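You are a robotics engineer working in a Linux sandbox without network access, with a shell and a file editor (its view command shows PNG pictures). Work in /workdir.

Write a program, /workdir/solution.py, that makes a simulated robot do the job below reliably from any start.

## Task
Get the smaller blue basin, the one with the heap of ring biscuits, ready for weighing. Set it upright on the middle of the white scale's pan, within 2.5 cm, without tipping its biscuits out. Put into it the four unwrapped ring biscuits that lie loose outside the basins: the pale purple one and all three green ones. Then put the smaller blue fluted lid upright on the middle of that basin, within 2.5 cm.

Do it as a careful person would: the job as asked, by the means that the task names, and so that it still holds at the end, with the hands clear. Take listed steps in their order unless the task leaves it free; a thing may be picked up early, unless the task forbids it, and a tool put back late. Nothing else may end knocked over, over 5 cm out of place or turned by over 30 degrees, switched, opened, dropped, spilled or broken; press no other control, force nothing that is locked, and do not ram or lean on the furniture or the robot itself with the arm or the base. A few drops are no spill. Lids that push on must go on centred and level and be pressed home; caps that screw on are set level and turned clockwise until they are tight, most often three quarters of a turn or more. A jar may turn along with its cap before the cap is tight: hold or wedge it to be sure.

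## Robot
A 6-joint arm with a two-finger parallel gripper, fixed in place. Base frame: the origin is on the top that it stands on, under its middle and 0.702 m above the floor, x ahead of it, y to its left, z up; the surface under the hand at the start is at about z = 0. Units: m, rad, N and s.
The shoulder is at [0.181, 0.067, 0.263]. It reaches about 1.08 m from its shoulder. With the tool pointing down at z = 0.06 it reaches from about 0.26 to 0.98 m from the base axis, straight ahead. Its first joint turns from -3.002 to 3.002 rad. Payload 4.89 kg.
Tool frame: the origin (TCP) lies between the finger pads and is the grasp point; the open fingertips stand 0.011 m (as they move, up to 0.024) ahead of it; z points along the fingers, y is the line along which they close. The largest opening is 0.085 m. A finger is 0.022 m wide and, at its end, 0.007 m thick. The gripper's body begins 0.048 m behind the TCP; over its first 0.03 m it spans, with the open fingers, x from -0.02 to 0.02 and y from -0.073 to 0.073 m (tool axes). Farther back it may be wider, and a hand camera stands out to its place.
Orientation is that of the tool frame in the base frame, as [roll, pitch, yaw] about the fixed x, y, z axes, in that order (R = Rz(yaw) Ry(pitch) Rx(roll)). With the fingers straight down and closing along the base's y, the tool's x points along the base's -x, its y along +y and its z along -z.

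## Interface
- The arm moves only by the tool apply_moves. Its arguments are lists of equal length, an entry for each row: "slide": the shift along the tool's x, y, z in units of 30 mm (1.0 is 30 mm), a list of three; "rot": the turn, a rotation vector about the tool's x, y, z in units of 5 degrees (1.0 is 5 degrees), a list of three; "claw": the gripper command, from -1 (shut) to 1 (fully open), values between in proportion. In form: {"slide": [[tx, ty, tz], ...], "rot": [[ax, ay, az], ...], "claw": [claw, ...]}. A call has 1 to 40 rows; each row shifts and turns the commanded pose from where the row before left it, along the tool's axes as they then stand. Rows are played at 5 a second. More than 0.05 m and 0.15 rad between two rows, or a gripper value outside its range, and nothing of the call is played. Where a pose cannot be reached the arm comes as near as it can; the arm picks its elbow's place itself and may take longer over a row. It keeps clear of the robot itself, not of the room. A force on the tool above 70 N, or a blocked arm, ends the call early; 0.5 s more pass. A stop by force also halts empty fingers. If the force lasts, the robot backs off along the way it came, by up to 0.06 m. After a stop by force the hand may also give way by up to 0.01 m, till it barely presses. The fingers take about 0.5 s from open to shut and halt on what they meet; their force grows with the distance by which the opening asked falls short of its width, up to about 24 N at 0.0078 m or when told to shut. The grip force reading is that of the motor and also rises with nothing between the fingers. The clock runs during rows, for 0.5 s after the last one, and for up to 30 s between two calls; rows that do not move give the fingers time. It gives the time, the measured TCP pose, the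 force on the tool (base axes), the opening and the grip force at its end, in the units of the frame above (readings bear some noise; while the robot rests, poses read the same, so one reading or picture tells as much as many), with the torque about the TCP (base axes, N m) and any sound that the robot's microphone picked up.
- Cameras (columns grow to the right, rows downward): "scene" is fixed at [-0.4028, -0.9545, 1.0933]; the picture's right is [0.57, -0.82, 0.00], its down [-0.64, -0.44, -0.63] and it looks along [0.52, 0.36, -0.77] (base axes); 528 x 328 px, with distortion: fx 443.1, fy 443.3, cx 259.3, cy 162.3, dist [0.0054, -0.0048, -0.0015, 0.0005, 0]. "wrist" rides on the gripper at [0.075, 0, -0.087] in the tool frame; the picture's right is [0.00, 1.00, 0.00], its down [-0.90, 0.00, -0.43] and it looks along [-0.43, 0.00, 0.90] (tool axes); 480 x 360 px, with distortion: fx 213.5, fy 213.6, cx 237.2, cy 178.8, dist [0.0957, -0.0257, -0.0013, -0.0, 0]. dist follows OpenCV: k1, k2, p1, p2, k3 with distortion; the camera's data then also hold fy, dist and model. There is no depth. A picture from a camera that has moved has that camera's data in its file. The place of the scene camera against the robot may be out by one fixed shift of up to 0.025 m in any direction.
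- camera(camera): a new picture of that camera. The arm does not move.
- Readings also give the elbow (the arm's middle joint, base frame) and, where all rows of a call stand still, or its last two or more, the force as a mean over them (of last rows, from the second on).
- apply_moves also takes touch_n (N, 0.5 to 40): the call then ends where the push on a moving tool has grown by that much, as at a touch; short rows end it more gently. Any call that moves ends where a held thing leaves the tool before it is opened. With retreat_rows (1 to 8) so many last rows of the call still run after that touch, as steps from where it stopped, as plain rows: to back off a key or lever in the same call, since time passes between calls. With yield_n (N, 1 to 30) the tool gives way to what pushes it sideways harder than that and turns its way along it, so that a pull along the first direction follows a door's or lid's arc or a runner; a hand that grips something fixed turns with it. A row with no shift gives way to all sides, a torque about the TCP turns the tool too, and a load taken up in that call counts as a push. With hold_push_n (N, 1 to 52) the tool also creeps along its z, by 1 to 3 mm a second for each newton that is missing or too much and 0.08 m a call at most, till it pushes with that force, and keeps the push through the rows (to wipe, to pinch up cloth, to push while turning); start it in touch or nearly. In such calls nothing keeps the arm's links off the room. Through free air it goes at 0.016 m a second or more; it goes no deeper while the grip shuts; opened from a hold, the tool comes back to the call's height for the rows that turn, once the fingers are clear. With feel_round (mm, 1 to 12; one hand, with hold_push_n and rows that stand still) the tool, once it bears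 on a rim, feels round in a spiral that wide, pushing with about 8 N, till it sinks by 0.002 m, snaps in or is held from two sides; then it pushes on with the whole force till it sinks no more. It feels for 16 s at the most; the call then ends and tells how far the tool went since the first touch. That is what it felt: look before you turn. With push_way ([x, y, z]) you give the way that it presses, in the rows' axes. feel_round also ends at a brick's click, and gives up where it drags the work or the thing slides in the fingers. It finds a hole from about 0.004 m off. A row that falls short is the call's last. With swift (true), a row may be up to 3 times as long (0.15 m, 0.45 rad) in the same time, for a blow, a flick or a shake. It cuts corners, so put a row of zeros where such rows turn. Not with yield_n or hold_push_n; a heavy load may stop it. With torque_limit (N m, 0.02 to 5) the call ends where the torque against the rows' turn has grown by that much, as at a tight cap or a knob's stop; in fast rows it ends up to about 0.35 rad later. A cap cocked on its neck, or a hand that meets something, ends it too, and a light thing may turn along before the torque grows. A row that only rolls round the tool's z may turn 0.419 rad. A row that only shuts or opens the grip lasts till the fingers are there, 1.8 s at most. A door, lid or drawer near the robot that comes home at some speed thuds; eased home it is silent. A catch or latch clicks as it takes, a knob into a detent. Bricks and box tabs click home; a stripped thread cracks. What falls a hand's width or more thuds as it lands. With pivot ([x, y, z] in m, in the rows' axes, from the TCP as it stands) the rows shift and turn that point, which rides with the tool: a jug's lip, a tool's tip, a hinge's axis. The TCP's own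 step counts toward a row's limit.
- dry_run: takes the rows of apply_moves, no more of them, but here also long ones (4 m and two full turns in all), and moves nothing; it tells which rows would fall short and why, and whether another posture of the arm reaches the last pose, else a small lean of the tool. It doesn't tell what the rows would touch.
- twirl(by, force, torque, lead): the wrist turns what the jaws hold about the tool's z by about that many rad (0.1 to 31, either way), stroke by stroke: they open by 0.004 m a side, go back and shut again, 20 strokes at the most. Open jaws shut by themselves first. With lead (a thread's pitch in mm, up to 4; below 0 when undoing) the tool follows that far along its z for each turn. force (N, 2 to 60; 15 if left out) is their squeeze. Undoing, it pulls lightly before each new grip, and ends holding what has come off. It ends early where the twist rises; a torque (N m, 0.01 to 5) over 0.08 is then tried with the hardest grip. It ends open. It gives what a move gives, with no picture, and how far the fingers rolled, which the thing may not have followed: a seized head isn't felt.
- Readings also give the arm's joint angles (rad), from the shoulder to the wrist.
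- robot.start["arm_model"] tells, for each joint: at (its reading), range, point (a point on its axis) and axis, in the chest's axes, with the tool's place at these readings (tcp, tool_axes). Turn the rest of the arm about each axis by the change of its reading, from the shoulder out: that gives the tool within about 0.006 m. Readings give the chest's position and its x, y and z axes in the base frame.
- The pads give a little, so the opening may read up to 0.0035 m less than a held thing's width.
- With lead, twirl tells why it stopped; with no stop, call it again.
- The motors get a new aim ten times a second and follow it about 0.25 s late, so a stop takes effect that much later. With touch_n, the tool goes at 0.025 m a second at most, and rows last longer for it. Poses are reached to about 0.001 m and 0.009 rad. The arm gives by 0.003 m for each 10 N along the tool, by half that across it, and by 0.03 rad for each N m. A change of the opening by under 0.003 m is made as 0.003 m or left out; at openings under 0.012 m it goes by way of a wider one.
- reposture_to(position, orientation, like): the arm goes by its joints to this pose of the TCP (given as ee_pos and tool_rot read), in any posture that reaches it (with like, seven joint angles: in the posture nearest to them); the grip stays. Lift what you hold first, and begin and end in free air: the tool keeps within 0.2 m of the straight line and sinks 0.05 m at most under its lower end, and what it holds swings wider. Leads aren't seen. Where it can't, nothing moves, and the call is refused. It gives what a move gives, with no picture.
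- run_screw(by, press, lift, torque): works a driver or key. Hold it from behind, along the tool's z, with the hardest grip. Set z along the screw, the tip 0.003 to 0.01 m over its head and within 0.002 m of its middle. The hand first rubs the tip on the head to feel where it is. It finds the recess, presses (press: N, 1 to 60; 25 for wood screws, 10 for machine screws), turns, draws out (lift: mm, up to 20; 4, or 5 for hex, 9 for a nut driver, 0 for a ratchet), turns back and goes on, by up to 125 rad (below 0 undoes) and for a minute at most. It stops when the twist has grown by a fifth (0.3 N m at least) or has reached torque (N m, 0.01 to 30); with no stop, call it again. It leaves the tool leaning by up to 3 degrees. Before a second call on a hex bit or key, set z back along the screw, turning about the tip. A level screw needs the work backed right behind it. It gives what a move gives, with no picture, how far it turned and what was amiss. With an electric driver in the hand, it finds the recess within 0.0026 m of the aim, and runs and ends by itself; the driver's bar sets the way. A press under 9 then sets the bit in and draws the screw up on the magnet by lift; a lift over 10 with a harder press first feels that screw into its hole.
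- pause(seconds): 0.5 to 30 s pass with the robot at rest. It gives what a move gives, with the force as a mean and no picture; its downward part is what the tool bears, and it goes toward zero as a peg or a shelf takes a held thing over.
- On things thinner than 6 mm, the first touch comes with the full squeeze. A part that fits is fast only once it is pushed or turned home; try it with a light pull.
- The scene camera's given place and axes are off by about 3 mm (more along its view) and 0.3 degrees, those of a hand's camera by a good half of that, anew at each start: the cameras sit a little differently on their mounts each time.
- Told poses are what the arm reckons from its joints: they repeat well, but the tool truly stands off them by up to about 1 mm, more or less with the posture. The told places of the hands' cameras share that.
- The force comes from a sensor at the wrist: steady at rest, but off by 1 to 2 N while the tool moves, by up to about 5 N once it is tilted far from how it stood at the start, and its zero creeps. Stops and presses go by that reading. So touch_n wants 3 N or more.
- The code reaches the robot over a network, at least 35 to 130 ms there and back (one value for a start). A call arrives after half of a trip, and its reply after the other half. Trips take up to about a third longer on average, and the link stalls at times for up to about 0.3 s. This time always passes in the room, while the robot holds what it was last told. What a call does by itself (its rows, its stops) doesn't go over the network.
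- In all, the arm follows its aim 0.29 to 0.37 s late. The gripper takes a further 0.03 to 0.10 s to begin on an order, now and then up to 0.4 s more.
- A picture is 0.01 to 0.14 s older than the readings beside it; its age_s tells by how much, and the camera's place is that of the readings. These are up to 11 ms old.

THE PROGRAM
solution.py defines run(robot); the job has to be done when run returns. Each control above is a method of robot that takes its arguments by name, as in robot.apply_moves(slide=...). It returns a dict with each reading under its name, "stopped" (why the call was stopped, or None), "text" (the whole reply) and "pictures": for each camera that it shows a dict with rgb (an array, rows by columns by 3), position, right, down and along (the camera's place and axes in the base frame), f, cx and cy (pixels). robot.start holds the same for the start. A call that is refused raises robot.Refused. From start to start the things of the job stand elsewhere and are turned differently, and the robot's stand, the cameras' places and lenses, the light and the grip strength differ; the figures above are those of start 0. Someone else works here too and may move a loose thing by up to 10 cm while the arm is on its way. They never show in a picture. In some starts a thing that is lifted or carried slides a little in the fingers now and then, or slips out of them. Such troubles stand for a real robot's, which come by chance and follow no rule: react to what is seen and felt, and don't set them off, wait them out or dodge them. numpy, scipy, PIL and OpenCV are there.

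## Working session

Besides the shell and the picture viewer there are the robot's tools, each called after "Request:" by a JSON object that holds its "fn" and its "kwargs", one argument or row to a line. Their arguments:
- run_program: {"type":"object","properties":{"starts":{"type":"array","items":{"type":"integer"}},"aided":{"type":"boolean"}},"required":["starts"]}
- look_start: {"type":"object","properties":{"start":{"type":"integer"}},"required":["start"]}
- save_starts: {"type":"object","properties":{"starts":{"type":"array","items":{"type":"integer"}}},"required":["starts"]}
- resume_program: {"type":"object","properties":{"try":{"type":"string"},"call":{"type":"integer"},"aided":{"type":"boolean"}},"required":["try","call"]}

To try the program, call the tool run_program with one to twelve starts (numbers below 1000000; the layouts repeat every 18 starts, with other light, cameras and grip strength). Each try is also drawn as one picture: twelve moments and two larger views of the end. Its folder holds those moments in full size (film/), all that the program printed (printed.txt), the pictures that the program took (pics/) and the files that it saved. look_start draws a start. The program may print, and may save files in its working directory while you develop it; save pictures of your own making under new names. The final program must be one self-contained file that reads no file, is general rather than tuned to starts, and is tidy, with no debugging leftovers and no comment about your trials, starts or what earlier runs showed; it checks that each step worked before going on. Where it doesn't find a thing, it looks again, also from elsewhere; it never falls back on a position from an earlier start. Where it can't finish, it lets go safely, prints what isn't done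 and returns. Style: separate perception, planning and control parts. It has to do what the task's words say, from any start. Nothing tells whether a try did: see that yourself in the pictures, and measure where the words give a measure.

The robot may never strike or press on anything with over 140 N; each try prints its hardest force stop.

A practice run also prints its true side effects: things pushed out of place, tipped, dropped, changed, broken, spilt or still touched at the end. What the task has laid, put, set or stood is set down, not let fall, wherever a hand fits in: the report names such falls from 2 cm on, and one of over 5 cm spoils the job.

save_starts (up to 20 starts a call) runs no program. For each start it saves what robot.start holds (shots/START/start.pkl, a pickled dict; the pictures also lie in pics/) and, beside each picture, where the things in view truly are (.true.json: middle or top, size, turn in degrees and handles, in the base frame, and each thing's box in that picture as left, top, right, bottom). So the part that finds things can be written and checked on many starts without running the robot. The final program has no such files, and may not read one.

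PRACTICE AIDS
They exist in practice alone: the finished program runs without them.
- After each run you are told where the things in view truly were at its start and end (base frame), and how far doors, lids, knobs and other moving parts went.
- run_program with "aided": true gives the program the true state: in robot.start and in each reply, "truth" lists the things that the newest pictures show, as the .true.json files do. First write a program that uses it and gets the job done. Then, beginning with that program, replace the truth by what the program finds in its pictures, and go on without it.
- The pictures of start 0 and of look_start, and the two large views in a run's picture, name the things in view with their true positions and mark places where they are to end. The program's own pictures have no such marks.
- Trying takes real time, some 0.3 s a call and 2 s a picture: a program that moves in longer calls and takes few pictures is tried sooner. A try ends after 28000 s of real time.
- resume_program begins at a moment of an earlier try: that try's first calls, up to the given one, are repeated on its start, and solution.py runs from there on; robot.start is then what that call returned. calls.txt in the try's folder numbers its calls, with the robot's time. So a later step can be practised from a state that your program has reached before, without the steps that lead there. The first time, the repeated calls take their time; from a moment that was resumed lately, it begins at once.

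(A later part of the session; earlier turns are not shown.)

```bash
cd /workdir && ls -la . src dev runs && wc -l src/* dev/*.py && cat build.sh && cat src/a_head.py src/b1_camera.py
```

```text
.:
total 112
drwxr-xr-x  9 agent agent  4096 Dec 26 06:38 .
drwxr-xr-x 22 root  root   4096 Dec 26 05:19 ..
-rwxr-xr-x  1 agent agent   372 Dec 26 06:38 build.sh
drwxr-xr-x  2 agent agent  4096 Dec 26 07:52 dev
drwxr-xr-x  2 agent agent  4096 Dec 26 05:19 pics
drwxr-xr-x 27 agent agent  4096 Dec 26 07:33 runs
drwxr-xr-x 20 agent agent  4096 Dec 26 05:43 shots
-rw-r--r--  1 agent agent 72604 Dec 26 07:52 solution.py
drwxr-xr-x  2 agent agent  4096 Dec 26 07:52 src
drwxr-xr-x  3 agent agent  4096 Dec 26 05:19 start0
drwxr-xr-x  2 agent agent  4096 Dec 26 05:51 view

dev:
total 128
drwxr-xr-x 2 agent agent  4096 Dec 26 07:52 .
drwxr-xr-x 9 agent agent  4096 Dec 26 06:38 ..
-rw-r--r-- 1 agent agent 59174 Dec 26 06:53 aided_v1.py
-rw-r--r-- 1 agent agent  1249 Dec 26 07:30 b2_truth.py
-rw-r--r-- 1 agent agent  1944 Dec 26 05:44 base.py
-rw-r--r-- 1 agent agent  1053 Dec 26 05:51 cam.py
-rw-r--r-- 1 agent agent  1612 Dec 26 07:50 data.py
-rw-r--r-- 1 agent agent  2595 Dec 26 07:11 exp_grip.py
-rw-r--r-- 1 agent agent   852 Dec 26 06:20 kintest.py
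-rw-r--r-- 1 agent agent  1061 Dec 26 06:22 masktest.py
-rw-r--r-- 1 agent agent  3339 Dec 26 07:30 mock.py
-rw-r--r-- 1 agent agent   604 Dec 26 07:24 montage.py
-rw-r--r-- 1 agent agent  2066 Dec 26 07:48 replay.py
-rw-r--r-- 1 agent agent  2120 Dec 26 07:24 replay_lid.py
-rw-r--r-- 1 agent agent  1625 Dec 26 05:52 roommap.py
-rw-r--r-- 1 agent agent  1441 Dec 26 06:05 stereo.py
-rw-r--r-- 1 agent agent  3076 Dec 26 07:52 test_locate.py
-rw-r--r-- 1 agent agent  3219 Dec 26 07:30 trace.py

runs:
total 108
drwxr-xr-x 27 agent agent 4096 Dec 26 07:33 .
drwxr-xr-x  9 agent agent 4096 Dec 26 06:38 ..
drwxr-xr-x  4 agent agent 4096 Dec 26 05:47 002_start0
drwxr-xr-x  4 agent agent 4096 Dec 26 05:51 003_start0
drwxr-xr-x  4 agent agent 4096 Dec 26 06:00 004_start0
drwxr-xr-x  4 agent agent 4096 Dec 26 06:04 005_start12
drwxr-xr-x  4 agent agent 4096 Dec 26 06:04 005_start15
drwxr-xr-x  4 agent agent 4096 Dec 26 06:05 005_start17
drwxr-xr-x  4 agent agent 4096 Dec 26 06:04 005_start7
drwxr-xr-x  4 agent agent 4096 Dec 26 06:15 006_start0
drwxr-xr-x  4 agent agent 4096 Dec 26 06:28 007_start0
drwxr-xr-x  4 agent agent 4096 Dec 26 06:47 008_start0
drwxr-xr-x  4 agent agent 4096 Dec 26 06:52 008_start12
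drwxr-xr-x  4 agent agent 4096 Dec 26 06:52 008_start17
drwxr-xr-x  4 agent agent 4096 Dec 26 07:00 009_start0
drwxr-xr-x  4 agent agent 4096 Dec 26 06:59 009_start17
drwxr-xr-x  4 agent agent 4096 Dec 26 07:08 010_start0
drwxr-xr-x  4 agent agent 4096 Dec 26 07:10 010_start12
drwxr-xr-x  4 agent agent 4096 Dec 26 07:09 010_start17
drwxr-xr-x  4 agent agent 4096 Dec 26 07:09 010_start3
drwxr-xr-x  4 agent agent 4096 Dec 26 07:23 011_start12
drwxr-xr-x  4 agent agent 4096 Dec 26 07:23 011_start17
drwxr-xr-x  4 agent agent 4096 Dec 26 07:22 011_start3
drwxr-xr-x  4 agent agent 4096 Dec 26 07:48 012_start1
drwxr-xr-x  4 agent agent 4096 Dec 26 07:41 012_start12
drwxr-xr-x  4 agent agent 4096 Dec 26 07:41 012_start17
drwxr-xr-x  4 agent agent 4096 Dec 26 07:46 012_start7

src:
total 88
drwxr-xr-x 2 agent agent  4096 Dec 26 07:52 .
drwxr-xr-x 9 agent agent  4096 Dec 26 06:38 ..
-rw-r--r-- 1 agent agent  7546 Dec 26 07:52 a_head.py
-rw-r--r-- 1 agent agent  9323 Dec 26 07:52 b1_camera.py
-rw-r--r-- 1 agent agent  9434 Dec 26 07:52 b2_finders.py
-rw-r--r-- 1 agent agent  3032 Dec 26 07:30 b3_table.py
-rw-r--r-- 1 agent agent 15537 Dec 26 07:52 c_plan.py
-rw-r--r-- 1 agent agent  6381 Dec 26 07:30 d_control.py
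-rw-r--r-- 1 agent agent 18132 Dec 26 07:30 e_job.py
   195 src/a_head.py
   178 src/b1_camera.py
   171 src/b2_finders.py
    65 src/b3_table.py
   295 src/c_plan.py
   140 src/d_control.py
   387 src/e_job.py
  1249 dev/aided_v1.py
    42 dev/b2_truth.py
    38 dev/base.py
    18 dev/cam.py
    28 dev/data.py
    35 dev/exp_grip.py
    11 dev/kintest.py
    18 dev/masktest.py
    55 dev/mock.py
    13 dev/montage.py
    36 dev/replay.py
    40 dev/replay_lid.py
    35 dev/roommap.py
    27 dev/stereo.py
    55 dev/test_locate.py
    58 dev/trace.py
  3189 total
#!/bin/bash
# build.sh truth | dev | final
cd /workdir
B2=src/b2_finders.py; [ "$1" = truth ] && B2=dev/b2_truth.py
TAIL=dev/trace.py; [ "$1" = final ] && TAIL=/dev/null
cat src/a_head.py src/b1_camera.py $B2 src/b3_table.py src/c_plan.py src/d_control.py src/e_job.py $TAIL > solution.py
python3 -c "import ast;ast.parse(open('solution.py').read())" && wc -l solution.py
"""Set the small basin on the scale, put the four loose ring biscuits into it and lid it.

The file has five parts: geometry and the things' shapes, perception (what the pictures
show), planning (where the hand may go), control (moving the arm) and the job itself.
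Lengths are in metres, angles in radians and places in the robot's base frame.
"""
from dataclasses import dataclass

import cv2
import numpy as np
from scipy import ndimage
from scipy.optimize import least_squares
from scipy.spatial import cKDTree
from scipy.spatial.transform import Rotation


class Unfinished(Exception):
    """The job cannot be carried on."""


class Setback(Exception):
    """A step went wrong in a way that a new look and another attempt may mend."""


# ======================================================================================
# Geometry and the things' shapes
# ======================================================================================

UP = np.array([0.0, 0.0, 1.0])


def norm(vectors):
    return np.linalg.norm(vectors, axis=-1)


def wrapped(angle, period=2 * np.pi):
    """The angle brought into half a period on either side of zero."""
    return (angle + period / 2) % period - period / 2


def heading(angle):
    """Level unit vectors that point along the angles."""
    return np.stack([np.cos(angle), np.sin(angle), np.zeros_like(angle)], axis=-1)


def turn(vector):
    """The matrices of rotation vectors."""
    vector = np.asarray(vector, float)
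    return Rotation.from_rotvec(vector.reshape(-1, 3)).as_matrix().reshape(vector.shape + (3,))


@dataclass(frozen=True)
class Frame:
    """A place with axes (the matrix's columns): of a thing's foot, or of the tool."""
    origin: np.ndarray
    axes: np.ndarray

    @classmethod
    def level(cls, origin, yaw):
        return cls(np.array(origin, float), turn(yaw * UP))

    @property
    def yaw(self):
        return np.arctan2(self.axes[1, 0], self.axes[0, 0])

    @property
    def tilt(self):
        return np.arccos(min(1.0, abs(self.axes[2, 2])))

    def place(self, points):
        """Points of this frame, in the outer frame."""
        return np.asarray(points, float) @ self.axes.T + self.origin

    def local(self, points):
        """Points of the outer frame, in this frame."""
        return (np.asarray(points, float) - self.origin) @ self.axes

    def __matmul__(self, inner):
        return Frame(self.place(inner.origin), self.axes @ inner.axes)

    def inverse(self):
        return Frame(self.local(np.zeros(3)), self.axes.T)

    def shifted(self, by):
        return Frame(self.origin + by, self.axes)

    def backed_off(self, distance):
        """The frame moved against its own z: for the tool, away from its work."""
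        return self.shifted(-distance * self.axes[:, 2])


HALF_TURN = Frame.level(np.zeros(3), np.pi)


def hand_frame(origin, yaw, pitch=0.0, roll=0.0):
    """The tool pointing down with its x along yaw, then turned about its own y and x."""
    axes = turn(yaw * UP) @ np.diag([1.0, -1.0, -1.0]) @ turn([0, pitch, 0]) @ turn([roll, 0, 0])
    return Frame(np.array(origin, float), axes)


def box_outline(half_x, half_y, corner, spacing=0.005):
    """Points round a rectangle with rounded corners, anticlockwise."""
    arc = np.linspace(0, np.pi / 2, 12)
    parts = [heading(arc + k * np.pi / 2)[:, :2] * corner
             + np.multiply(signs, (half_x - corner, half_y - corner))
             for k, signs in enumerate([(1, 1), (-1, 1), (-1, -1), (1, -1)])]
    return evenly_spaced(np.vstack(parts), spacing)


def evenly_spaced(corners, spacing=0.005):
    """Points at even steps round a closed polygon."""
    loop = np.vstack([corners, corners[:1]])
    along = np.concatenate([[0], np.cumsum(norm(np.diff(loop, axis=0)))])
    steps = np.linspace(0, along[-1], int(along[-1] / spacing), endpoint=False)
    return np.column_stack([np.interp(steps, along, loop[:, k]) for k in range(2)])


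def mirrored(quarter):
    """The closed polygon whose first quarter is given, anticlockwise."""
    half = np.vstack([quarter, np.multiply(quarter, (-1, 1))[::-1]])
    return np.vstack([half, -half])


def outside_box(points, halves):
    """How far points lie outside a rectangle round the origin; below zero within it."""
    return (np.abs(np.asarray(points)[..., :2]) - halves).max(axis=-1)


def at_height(points, z):
    return np.column_stack([points, np.full(len(points), z)])


@dataclass(frozen=True, eq=False)
class Shape:
    """A flat-footed thing in its own frame: origin under its middle, y along its length."""
    name: str
    outline: np.ndarray     # the edge seen from above
    edge_z: float           # the height of that edge
    shell: np.ndarray       # points all over its surface

    @property
    def halves(self):
        return np.abs(self.outline).max(axis=0)

    def edge(self, frame):
        """The outline of the thing that stands at a frame."""
        return frame.place(at_height(self.outline, self.edge_z))


BASIN_RIM_Z = 0.068
BASIN_LEDGE_Z = 0.061                   # the lid rests on this step inside the rim
BASIN_FLOOR_Z = 0.003
BASIN_FLOOR = (0.049, 0.073)            # half widths, as are the next two
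BASIN_MOUTH = (0.057, 0.086)
BASIN_RECESS = (0.0655, 0.095)
BASIN_PINCH = np.array([0.0627, 0.0, 0.0542])       # the TCP when a long wall is held
BASIN_PINCH_LEAN = np.radians(35)                   # it brings the outer fingertip under the flange
BASIN_PINCH_WIDTH = 0.015
BASIN_OUTLINE = evenly_spaced(mirrored([
    (0.0805, 0.0), (0.0805, 0.083), (0.078, 0.094), (0.071, 0.103), (0.060, 0.109),
    (0.045, 0.116), (0.025, 0.120), (0.005, 0.1215)]))
BASIN = Shape("basin", BASIN_OUTLINE, 0.067, np.vstack(
    [at_height(BASIN_OUTLINE, BASIN_RIM_Z), at_height(box_outline(*BASIN_RECESS, 0.014), BASIN_RIM_Z)]
    + [at_height(box_outline(*np.add(BASIN_FLOOR, np.subtract(BASIN_MOUTH, BASIN_FLOOR) * part), 0.012),
                 BASIN_LEDGE_Z * part) for part in np.linspace(0, 1, 8)]))

LID_KNOB_Z = 0.043                      # the top of the knob
LID_DOME_Z = 0.028                      # the top of the dome round the knob
LID_KNOB_WIDTH = 0.026
LID = Shape("lid", box_outline(0.064, 0.094, 0.012), 0.002, np.vstack(
    [at_height(box_outline(0.064 * part, 0.094 * part, 0.012 * part), z)
     for part, z in [(1.0, 0.0), (0.88, 0.015), (0.7, 0.025), (0.45, LID_DOME_Z), (0.15, LID_KNOB_Z)]]))

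PAN_Z = 0.043                           # the pan's height over the table
PAN_OUTLINE = evenly_spaced(np.vstack([
    heading(np.linspace(0, np.pi, 24))[:, :2] * (0.069, 0.060) + (0.0, 0.015),
    [(-0.069, -0.060), (-0.063, -0.067), (0.063, -0.067), (0.069, -0.060)]]))
PAN = Shape("scale pan", PAN_OUTLINE, 0.0, np.vstack(
    [at_height(box_outline(0.075 * part, 0.102 * part, 0.02 * part) - (0.0, 0.012), 0.0)
     for part in (1.0, 0.75, 0.5, 0.25)]))

RING_RADIUS = 0.018
RING_HEIGHT = 0.015
RING = Shape("ring biscuit", heading(np.arange(12) * np.pi / 6)[:, :2] * RING_RADIUS, RING_HEIGHT / 2, np.vstack(
    [heading(np.arange(24) * np.pi / 12) * radius + z * UP
     for radius, z in [(0.012, 0.0), (RING_RADIUS, RING_HEIGHT / 2), (0.012, RING_HEIGHT)]]))

CAMERA_PLACE = np.array([0.075, 0.0, -0.087])       # in the tool frame
CAMERA_SLANT = np.arcsin(0.43)                      # of its view, toward the fingers
WIDEST_OPENING = 0.085


def fingertip_reach(opening):
    """How far the fingertips stand ahead of the TCP; they swing forward as they shut."""
    return np.sqrt(0.05715 ** 2 - (opening / 2 - 0.0049) ** 2) - 0.032


# ======================================================================================
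# Perception
# ======================================================================================

class Picture:
    """One picture with its camera. For the hand camera, give the fingers' opening too."""

    def __init__(self, data, finger_gap=None):
        self.rgb = np.asarray(data["rgb"])
        self.height, self.width = self.rgb.shape[:2]
        left, _, right = np.linalg.svd(np.column_stack([data["right"], data["down"], data["along"]]))
        self.camera = Frame(np.array(data["position"], float), left @ right)
        self.focal = np.array([data["f"], data.get("fy", data["f"])], float)
        self.centre = np.array([data["cx"], data["cy"]], float)
        self.distortion = np.array(data.get("dist", np.zeros(5)), float)
        self.free = np.pad(np.ones((self.height - 4, self.width - 4), np.uint8), 2)
        if finger_gap is not None:
            self._hide_gripper(finger_gap)

    def _hide_gripper(self, gap):
        sine, cosine = np.sin(CAMERA_SLANT), np.cos(CAMERA_SLANT)
        mount = Frame(CAMERA_PLACE, np.array([[0, -cosine, -sine], [1, 0, 0], [0, -sine, cosine]]))
        pad, tip = gap / 2, fingertip_reach(gap)
        slices = [(0.011, pad, pad + 0.008, tip), (0.011, pad, pad + 0.010, tip - 0.036),
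                  (0.020, pad - 0.003, pad + 0.034, tip - 0.046), (0.020, 0.008, 0.075, -0.062)]
        corners = [[(sx * x, y, z) for sx in (1, -1) for y in (inner, outer)] for x, inner, outer, z in slices]
        parts = [corners[k] + corners[k + 1] for k in range(3)]
        parts.append([(x, y, z) for x in (0.021, -0.02) for y in (0, 0.03) for z in (-0.046, -0.07)])
        tool = self.camera @ mount.inverse()
        for part in parts:
            for side in (1, -1):
                self.hide(tool.place(np.multiply(part, (1, side, 1))), 5)

    def hide(self, points, border):
        """Leave out of account what a convex body with these points covers."""
        self.free &= 1 - self.silhouette(points, border)

    def _pixels(self, flat):
        k1, k2, p1, p2, k3 = self.distortion
        x, y = flat[..., 0], flat[..., 1]
        r2 = np.minimum(x * x + y * y, 2.5)
        gain = 1 + r2 * (k1 + r2 * (k2 + r2 * k3))
        bent = np.stack([x * gain + 2 * p1 * x * y + p2 * (r2 + 2 * x * x),
                         y * gain + 2 * p2 * x * y + p1 * (r2 + 2 * y * y)], axis=-1)
        return bent * self.focal + self.centre

    def project(self, points):
        """The pixels of points; those behind the camera land far outside the picture."""
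        seen = self.camera.local(points)
        pixels = self._pixels(seen[..., :2] / np.maximum(seen[..., 2:], 1e-6))
        return np.where(seen[..., 2:] > 0.01, pixels, -1e4).clip(-1e4, 1e4)

    def sample(self, image, pixels):
        """An image of this picture's size, read at an array (rows by columns by 2) of pixels."""
        return cv2.remap(image, pixels.astype(np.float32), None, cv2.INTER_LINEAR)

    def shows(self, points):
        """Which points lie in the picture and not behind the gripper."""
        return self.read(self.free, points) > 0

    def silhouette(self, points, border):
        """The mask of what a convex body with these points covers, widened by some pixels."""
        mask = np.zeros_like(self.free)
        ahead = points[self.camera.local(points)[:, 2] > 0.01]
        if len(ahead):
            hull = cv2.convexHull(self.project(ahead).round().astype(np.int32))
            cv2.polylines(cv2.fillConvexPoly(mask, hull, 1), [hull], True, 1, 2 * border + 1)
        return mask

    def read(self, image, points):
        """An image of this picture's size, read where points show."""
        x, y = np.moveaxis(self.project(points).round().astype(int), -1, 0)
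        return image[y.clip(0, self.height - 1), x.clip(0, self.width - 1)]

    def view_middle(self):
        """The point of the table in the middle of the picture."""
        return self.camera.backed_off(self.camera.origin[2] / self.camera.axes[2, 2]).origin


def stereo_points(first, second):
    """Surface points seen in two pictures taken side by side, with the noise of their depth."""
    if (second.camera.origin - first.camera.origin) @ first.camera.axes[:, 0] < 0:
        first, second = second, first
    baseline = second.camera.origin - first.camera.origin
    across = baseline / norm(baseline)
    below = np.cross(first.camera.axes[:, 2], across)
    below /= norm(below)
    focal, span = first.focal[0], 96
    columns, rows = np.meshgrid(np.arange(first.width) - first.width / 2,
                                np.arange(first.height) - first.height / 2)
    rays = (np.stack([columns, rows, np.full_like(rows, focal)], axis=-1) / focal
            @ np.array([across, below, np.cross(across, below)]))
    images, usable = [], []
    for picture in (first, second):
        pixels = picture.project(picture.camera.origin + rays)
        images.append(cv2.copyMakeBorder(picture.sample(picture.rgb, pixels), 0, 0, span, 0, cv2.BORDER_CONSTANT))
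        usable.append(cv2.erode(picture.sample(picture.free, pixels), np.ones((7, 7), np.uint8)) > 0)
    matcher = cv2.StereoSGBM_create(0, span, 7, P1=8 * 147, P2=48 * 147, disp12MaxDiff=1, preFilterCap=31,
                                    uniquenessRatio=12, speckleWindowSize=120, speckleRange=1,
                                    mode=cv2.STEREO_SGBM_MODE_HH)
    shift = matcher.compute(*images)[:, span:] / 16
    partner = np.round(np.arange(first.width) - shift).astype(int)
    good = ((shift > 6) & (shift < span - 3) & usable[0] & (partner >= 0)
            & np.take_along_axis(usable[1], partner.clip(0, first.width - 1), axis=1))
    depth = focal * norm(baseline) / shift[good]
    return first.camera.origin + rays[good] * depth[:, None], 0.25 * depth / shift[good]


class Relief:
    """A grid of the heights of what stands on the table, made from stereo pairs."""
    CELL = 0.005
    REACH = 1.3
    FURNITURE_Z = 0.15      # what is taller than this is taken to stay where it is

    def __init__(self):
        size = int(2 * self.REACH / self.CELL)
        self.heights = np.zeros((size, size))
        self.noise = np.full((size, size), np.inf)

    def _cells(self, points):
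        cells = ((np.asarray(points)[..., :2] + self.REACH) / self.CELL).astype(int)
        return tuple(np.moveaxis(cells.clip(0, len(self.heights) - 1), -1, 0))

    def _furniture(self):
        return ndimage.binary_opening(self.heights > self.FURNITURE_Z, np.ones((3, 3)))

    def absorb(self, points, noise):
        keep = (points[:, 2] > -0.04) & (points[:, 2] < 0.4) & (noise < 0.012)
        cells = self._cells(points[keep])
        tops, spread = np.full_like(self.heights, -1), np.zeros_like(self.heights)
        np.maximum.at(tops, cells, points[keep, 2])
        np.maximum.at(spread, cells, noise[keep])
        seen = tops > -1
        tops[tops < 0.009 + 2.5 * spread] = 0
        tops = np.minimum(tops, ndimage.rank_filter(tops, -4, size=3) + 0.005)
        tops[tops <= 0.005] = 0
        sharper = seen & (spread < 0.7 * self.noise) & ~ndimage.binary_dilation(self._furniture(), iterations=3)
        self.heights = np.where(sharper, tops, np.maximum(self.heights, tops))
        self.noise[seen] = np.minimum(self.noise, spread)[seen]

    def distrust(self):
        """Let the next pictures overrule those so far."""
        self.noise *= 2

    def wipe(self, outline, border, below):
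        """Forget what stood within a border round an outline and was lower than a height."""
        mask = np.zeros(self.heights.shape, np.uint8)
        hull = cv2.convexHull(np.column_stack(self._cells(outline)[::-1]).astype(np.int32))
        cv2.fillConvexPoly(mask, hull, 1)
        cv2.polylines(mask, [hull], True, 1, 2 * round(border / self.CELL) + 1)
        self.heights[(mask > 0) & (self.heights < below)] = 0

    def height_at(self, points):
        return self.heights[self._cells(points)]

    def nearest_furniture(self, place, within):
        """The foot of the nearest tall thing within a distance of a place, or None."""
        feet = at_height((np.argwhere(self._furniture()) + 0.5) * self.CELL - self.REACH, 0.0)
        distances = norm((feet - place)[:, :2])
        return feet[distances.argmin()] if np.any(distances < within) else None

    def crowding(self, points):
        """For each point, the share of its neighbourhood that is not known to be bare table."""
        around = np.asarray(points)[:, None] + heading(np.arange(8) * np.pi / 4)[:, :2] * 0.03
        cells = self._cells(around)
        return ((self.heights[cells] > 0) | np.isinf(self.noise[cells])).mean(axis=1)

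    def surface_points(self, spill=9):
        """Points on the cells' tops and down their free sides; heights spill into unseen cells."""
        heights = np.where(np.isinf(self.noise), ndimage.maximum_filter(self.heights, spill), self.heights)
        cells = np.argwhere(heights > 0)
        tops = heights[tuple(cells.T)]
        feet = ndimage.minimum_filter(heights, 3)[tuple(cells.T)]
        places = (cells + 0.5) * self.CELL - self.REACH
        return np.vstack([np.column_stack([places, tops - drop])[tops - drop >= feet]
                          for drop in np.arange(0, 0.4, 0.01)])
```

```bash
cd /workdir && cat src/b2_finders.py dev/b2_truth.py src/b3_table.py
```

```text
def ramp(values, low, high):
    """Zero up to low, one from high on, and in proportion between them."""
    return np.clip((values - low) / (high - low), 0, 1)


def blur(image, sigma):
    return cv2.GaussianBlur(image.astype(np.float32), (0, 0), sigma)


def plastic_blue(rgb):
    """How much colours are like the basin's and lid's, gloss included; the sheet's blue is deeper."""
    red, green, blue = np.moveaxis(rgb + 1, -1, 0)
    matt = ramp(green / blue, 0.44, 0.52) * ramp(1 - red / blue, 0.2, 0.35) * ramp(blue, 35, 55)
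    return np.maximum(matt * ramp(blue / green, 1.0, 1.1), ramp(green, 170, 200) * ramp(blue / red, 1.0, 1.1))


def plain_white(rgb):
    """How much colours are like the pan's, in the light or in the shade."""
    least, most = rgb.min(axis=-1), rgb.max(axis=-1) + 1
    return ramp(least / most, 0.62, 0.74) * ramp(least, 25, 45)


class TopView:
    """A picture redrawn as seen from straight over a plane, on a grid round the plane's origin."""

    def __init__(self, picture, plane, reach, cell):
        self.plane, self.cell, self.middle = plane, cell, int(reach / cell)
        steps = np.arange(-self.middle, self.middle + 1) * cell
        self.points = plane.place(np.stack(np.broadcast_arrays(steps[:, None], steps, 0.0), axis=-1))
        fineness = cell * picture.focal[0] / norm(plane.origin - picture.camera.origin)
        self.rgb = picture.sample(blur(picture.rgb, max(0.3, 0.4 * fineness)), picture.project(self.points))
        self.seen = ndimage.binary_erosion(picture.shows(self.points)).astype(np.float32)

    def gather(self, image, offsets, weights=1.0):
        """For each cell, the weighted mean of an image at offsets in the plane from that cell."""
        cells = np.round(offsets[:, :2] / self.cell).astype(int)
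        half = np.abs(cells).max()
        kernel = np.zeros((2 * half + 1, 2 * half + 1), np.float32)
        np.add.at(kernel, tuple((cells + half).T), weights / len(cells))
        return cv2.filter2D(image.astype(np.float32), -1, kernel, borderType=cv2.BORDER_CONSTANT)


def edge_directions(rgb, sigma):
    """The cosine and sine of twice the direction across edges, fading to zero where there is none."""
    levels = np.log(blur(rgb, sigma) + 15)
    first, second = np.gradient(levels, axis=(0, 1))
    a, b, c = (blur(product.sum(axis=-1), sigma) for product in (first * first, second * second, first * second))
    return np.stack([a - b, 2 * c], axis=-1) / (a + b + 0.012 ** 2)[..., None]


class Finder:
    """Finds a thing by its outline and colour: roughly in a top view, then by fitting its edges."""
    GOOD_MATCH = 0.5
    LEAST_SEEN = 0.25       # of the outline

    def __init__(self, shape, colour, face, period, levels):
        self.shape = shape
        self.colour = colour
        self.face = face            # points at the outline's height where that colour shows
        self.period = period        # the turn after which the thing looks the same
        self.levels = levels        # heights that its foot is likely to have
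        along = np.roll(shape.outline, -1, axis=0) - np.roll(shape.outline, 1, axis=0)
        self.normals = at_height(along[:, ::-1] * (1, -1) / norm(along)[:, None], 0.0)

    def locate(self, pictures, near=None):
        """The thing's frame, or None. Given a guess, look right there first, then farther round it."""
        middle = near.origin if near else pictures[0].view_middle()
        searches = [(near, 0.16, 0.002, np.radians(np.arange(-16, 17, 2)))] if near else []
        searches += [(Frame.level([*middle[:2], level], 0.0), 0.35 if near else 0.8, 0.005,
                      np.arange(0, self.period, np.radians(4))) for level in self.levels]
        best = self.GOOD_MATCH, None
        for search in searches:
            for rough in self._rough_frames(pictures[0], *search):
                frame = self._fit(pictures, rough)
                best = max(best, (self._match(pictures, frame), frame), key=lambda found: found[0])
            if best[0] > 0.7:
                break
        frame = best[1]
        if frame and near and self.period < 2 * np.pi and frame.axes[:, 0] @ near.axes[:, 0] < 0:
            frame = frame @ HALF_TURN
        return frame

    def _rough_frames(self, picture, foot, reach, cell, yaws):
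        """The best few frames that stand in the plane of a foot, turned from it by one of the yaws."""
        view = TopView(picture, foot.backed_off(-self.shape.edge_z), reach, cell)
        directions = edge_directions(view.rgb, 0.7) * view.seen[..., None]
        colour = self.colour(view.rgb) * view.seen
        scores = []
        for yaw in yaws:
            turned = Frame.level(np.zeros(3), yaw)
            edge, face = self.shape.edge(turned), turned.place(at_height(self.face, 0.0))
            twice = 2 * (yaw + np.arctan2(self.normals[:, 1], self.normals[:, 0]))
            agreement = (view.gather(directions[..., 0], edge, np.cos(twice))
                         + view.gather(directions[..., 1], edge, np.sin(twice)))
            share = view.gather(colour, face) / (view.gather(view.seen, face) + 0.01)
            scores.append(agreement / (view.gather(view.seen, edge) + 0.2) * share ** 3)
        scores = np.array(scores)
        peaks = np.argwhere((scores == ndimage.maximum_filter(scores, 5)) & (scores > max(0.2, 0.7 * scores.max())))
        peaks = sorted(peaks, key=lambda peak: -scores[tuple(peak)])[:3]
        return [foot @ Frame.level([(i - view.middle) * cell, (j - view.middle) * cell, 0], yaws[k])
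                for k, i, j in peaks]

    def _edge_pixels(self, picture, frame):
        """The outline's pixels, the directions out of it there, and which of them can be seen."""
        edge = self.shape.edge(frame)
        pixels = picture.project(edge)
        along = np.roll(pixels, -1, axis=0) - np.roll(pixels, 1, axis=0)
        outward = along[:, ::-1] * (-1, 1) / (norm(along)[:, None] + 1e-9)
        body = picture.silhouette(frame.place(self.shape.shell), 0) | picture.silhouette(edge, 0)
        buried = picture.read(cv2.erode(body, np.ones((5, 5), np.uint8)), edge) > 0
        return pixels, outward, picture.shows(edge) & ~buried

    def _fit(self, pictures, rough):
        """Move a frame till its outline lies on the pictures' edges, and no more than that needs."""
        def moved(change):
            return rough @ Frame(change[:3], turn(change[3:]))

        def misfit(change, targets):
            edge = self.shape.edge(moved(change))
            gaps = [np.sum((picture.project(edge[used]) - pixels) * outward, axis=1)
                    for picture, used, pixels, outward in targets]
            return np.concatenate(gaps + [change / (0.02, 0.02, 0.002, 0.01, 0.01, 0.2) / 3] * 9)

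        change = np.zeros(6)
        for span in (0.007, 0.004, 0.002):
            targets = [(picture, *self._edges_near(picture, moved(change), span)) for picture in pictures]
            change = least_squares(misfit, change, args=(targets,), loss="soft_l1", f_scale=0.5, max_nfev=12,
                                   x_scale=(1, 1, 1, 10, 10, 10)).x
        return moved(change)

    def _edges_near(self, picture, frame, span):
        """Which outline points can be seen, the likeliest edge within a span of each, and its direction."""
        pixels, outward, used = self._edge_pixels(picture, frame)
        reach = max(2.0, span * picture.focal[0] / norm(frame.origin - picture.camera.origin))
        offsets = np.arange(-reach - 3, reach + 1.1, 0.25)
        profiles = picture.sample(blur(picture.rgb, 0.7), pixels[:, None] + offsets[:, None] * outward[:, None])
        steps = profiles[:, 12:-4] - profiles[:, 8:-8]
        strength = np.sqrt(norm(steps)) * (0.2 + self.colour(profiles[:, :-16]))
        best = offsets[10:-6][(strength * np.exp(-0.5 * (offsets[10:-6] / reach) ** 2)).argmax(axis=1)]
        return used, (pixels + best[:, None] * outward)[used], outward[used]

    def _match(self, pictures, frame):
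        """From zero to one, how well the pictures show the thing at a frame."""
        agreements, colours = [], []
        for picture in pictures:
            pixels, outward, used = self._edge_pixels(picture, frame)
            directions = picture.sample(edge_directions(picture.rgb, 0.8), pixels[None])[0]
            twice = 2 * np.arctan2(outward[:, 0], outward[:, 1])
            agreements += list(np.sum(directions * heading(twice)[:, :2], axis=1)[used])
            face = frame.place(at_height(self.face, self.shape.edge_z))
            colours += list(self.colour(picture.read(picture.rgb, face[picture.shows(face)]).astype(float)))
        if len(agreements) < self.LEAST_SEEN * len(pictures) * len(self.normals) or not colours:
            return 0.0
        return np.mean(agreements) * np.mean(colours) ** 3


FINDERS = {
    BASIN: Finder(BASIN, plastic_blue, BASIN_OUTLINE * 0.92, np.pi, (0.0, PAN_Z, 0.02)),
    LID: Finder(LID, plastic_blue, np.vstack([box_outline(0.06 * part, 0.09 * part, 0.01 * part)
                                              for part in (0.9, 0.65, 0.4, 0.15)]),
                np.pi, (0.0, PAN_Z + BASIN_LEDGE_Z, 0.025, 0.05, 0.075)),
    PAN: Finder(PAN, plain_white, np.vstack([PAN_OUTLINE * part for part in (0.9, 0.65, 0.35)]),
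                2 * np.pi, (PAN_Z,))}


def locate(shape, pictures, near=None):
    return FINDERS[shape].locate(pictures, near)
class Heap: pass
def find_rings(): pass


@dataclass(eq=False)
class Ring:
    """A ring biscuit as seen; a doubt under one says that it is unwrapped."""
    frame: Frame
    colour: str
    doubt: float

    @property
    def bare(self):
        return self.doubt < 1

    def distance(self, place):
        return norm((self.frame.origin - place)[:2])


class Heap:
    def __init__(self):
        self.relief = Relief()

    @classmethod
    def seen(cls, basin, picture, points, noise):
        heap = cls()
        local = basin.local(points)
        x, y = picture.project(points).round().astype(int).T
        rgb = picture.rgb[y.clip(0, picture.height - 1), x.clip(0, picture.width - 1)].astype(float)
        keep = (outside_box(local, BASIN_MOUTH) < 0) & (local[:, 2] < BASIN_RIM_Z + 0.02) & (rgb[:, 0] > 0.62 * rgb[:, 2])
        heap.relief.absorb(local[keep], noise[keep])
        return heap

    def has_grown(self, before):
        return True


def locate(shape, pictures, near=None):
    return true_frame(shape, pictures[-1].truth)


def find_rings(pictures, level=None):
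    return [Ring(Frame.level([*t['centre'][:2], t['foot_top_z'][0]], 0), 'purple' if t['size'][0] < 0.0355 else 'green', 0.0)
            for t in pictures[-1].truth if t['name'] == 'ring biscuit']


class Table:
    """What is known of the table: its relief, the frames of the job's things and the rings."""

    def __init__(self):
        self.relief = Relief()
        self.heap = Heap()
        self.places = {}
        self.checked = set()        # the things seen from near by, and not touched since
        self.rings = []
        self.ring_let_go = None     # where the last ring left the fingers
        self.passed_over = []       # where rings lie that a close look showed to be wrapped

    def absorb(self, picture, points, noise):
        """Add stereo points to the relief, but none of the known things, whose gloss misleads."""
        for shape, frame in self.places.items():
            clear = picture.read(picture.silhouette(frame.place(shape.shell), 6), points) == 0
            points, noise = points[clear], noise[clear]
        self.relief.absorb(points, noise)
        self._wipe_known_things()

    def note(self, shape, frame):
        self.places[shape] = frame
        self.checked.discard(shape)
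        self._wipe_known_things()

    def note_let_go(self, shape, frame):
        if shape is RING:
            self.ring_let_go = frame
        else:
            self.note(shape, frame)

    def note_rings(self, found, pictures):
        """Record rings found outside the basin; those that should have shown and didn't grow doubtful."""
        found = [ring for ring in found if not self.in_basin(ring.frame.origin)]
        kept = [old for old in self.rings if all(old.distance(new.frame.origin) > 0.035 for new in found)]
        for ring in kept:
            ring.doubt += 0.25 * all(picture.shows(ring.frame.origin) for picture in pictures)
        self.rings = kept + found
        self._wipe_known_things()

    def likely_rings(self, colours):
        """The recorded rings of these colours that may be unwrapped, the likeliest first."""
        rings = [ring for ring in self.rings if ring.colour in colours and ring.doubt < 2
                 and all(ring.distance(place) > 0.03 for place in self.passed_over)]
        return sorted(rings, key=lambda ring: ring.doubt)

    def solids(self, *without):
        """Points on the recorded things, but for those given."""
        shells = [frame.place(shape.shell) for shape, frame in self.places.items() if shape not in without]
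        shells += [ring.frame.place(RING.shell) for ring in self.rings if ring not in without]
        if BASIN in self.places and self.heap not in without:
            shells.append(self.places[BASIN].place(self.heap.relief.surface_points(spill=1)))
        return shells

    def in_basin(self, point):
        return BASIN in self.places and outside_box(self.places[BASIN].local(point), BASIN_MOUTH) < 0

    def _wipe_known_things(self):
        for shape, frame in self.places.items():
            self.relief.wipe(shape.edge(frame), 0.01, below=np.inf)
        for ring in self.rings:
            if ring.bare:
                self.relief.wipe(RING.edge(ring.frame), 0.01, below=ring.frame.origin[2] + 0.05)
```

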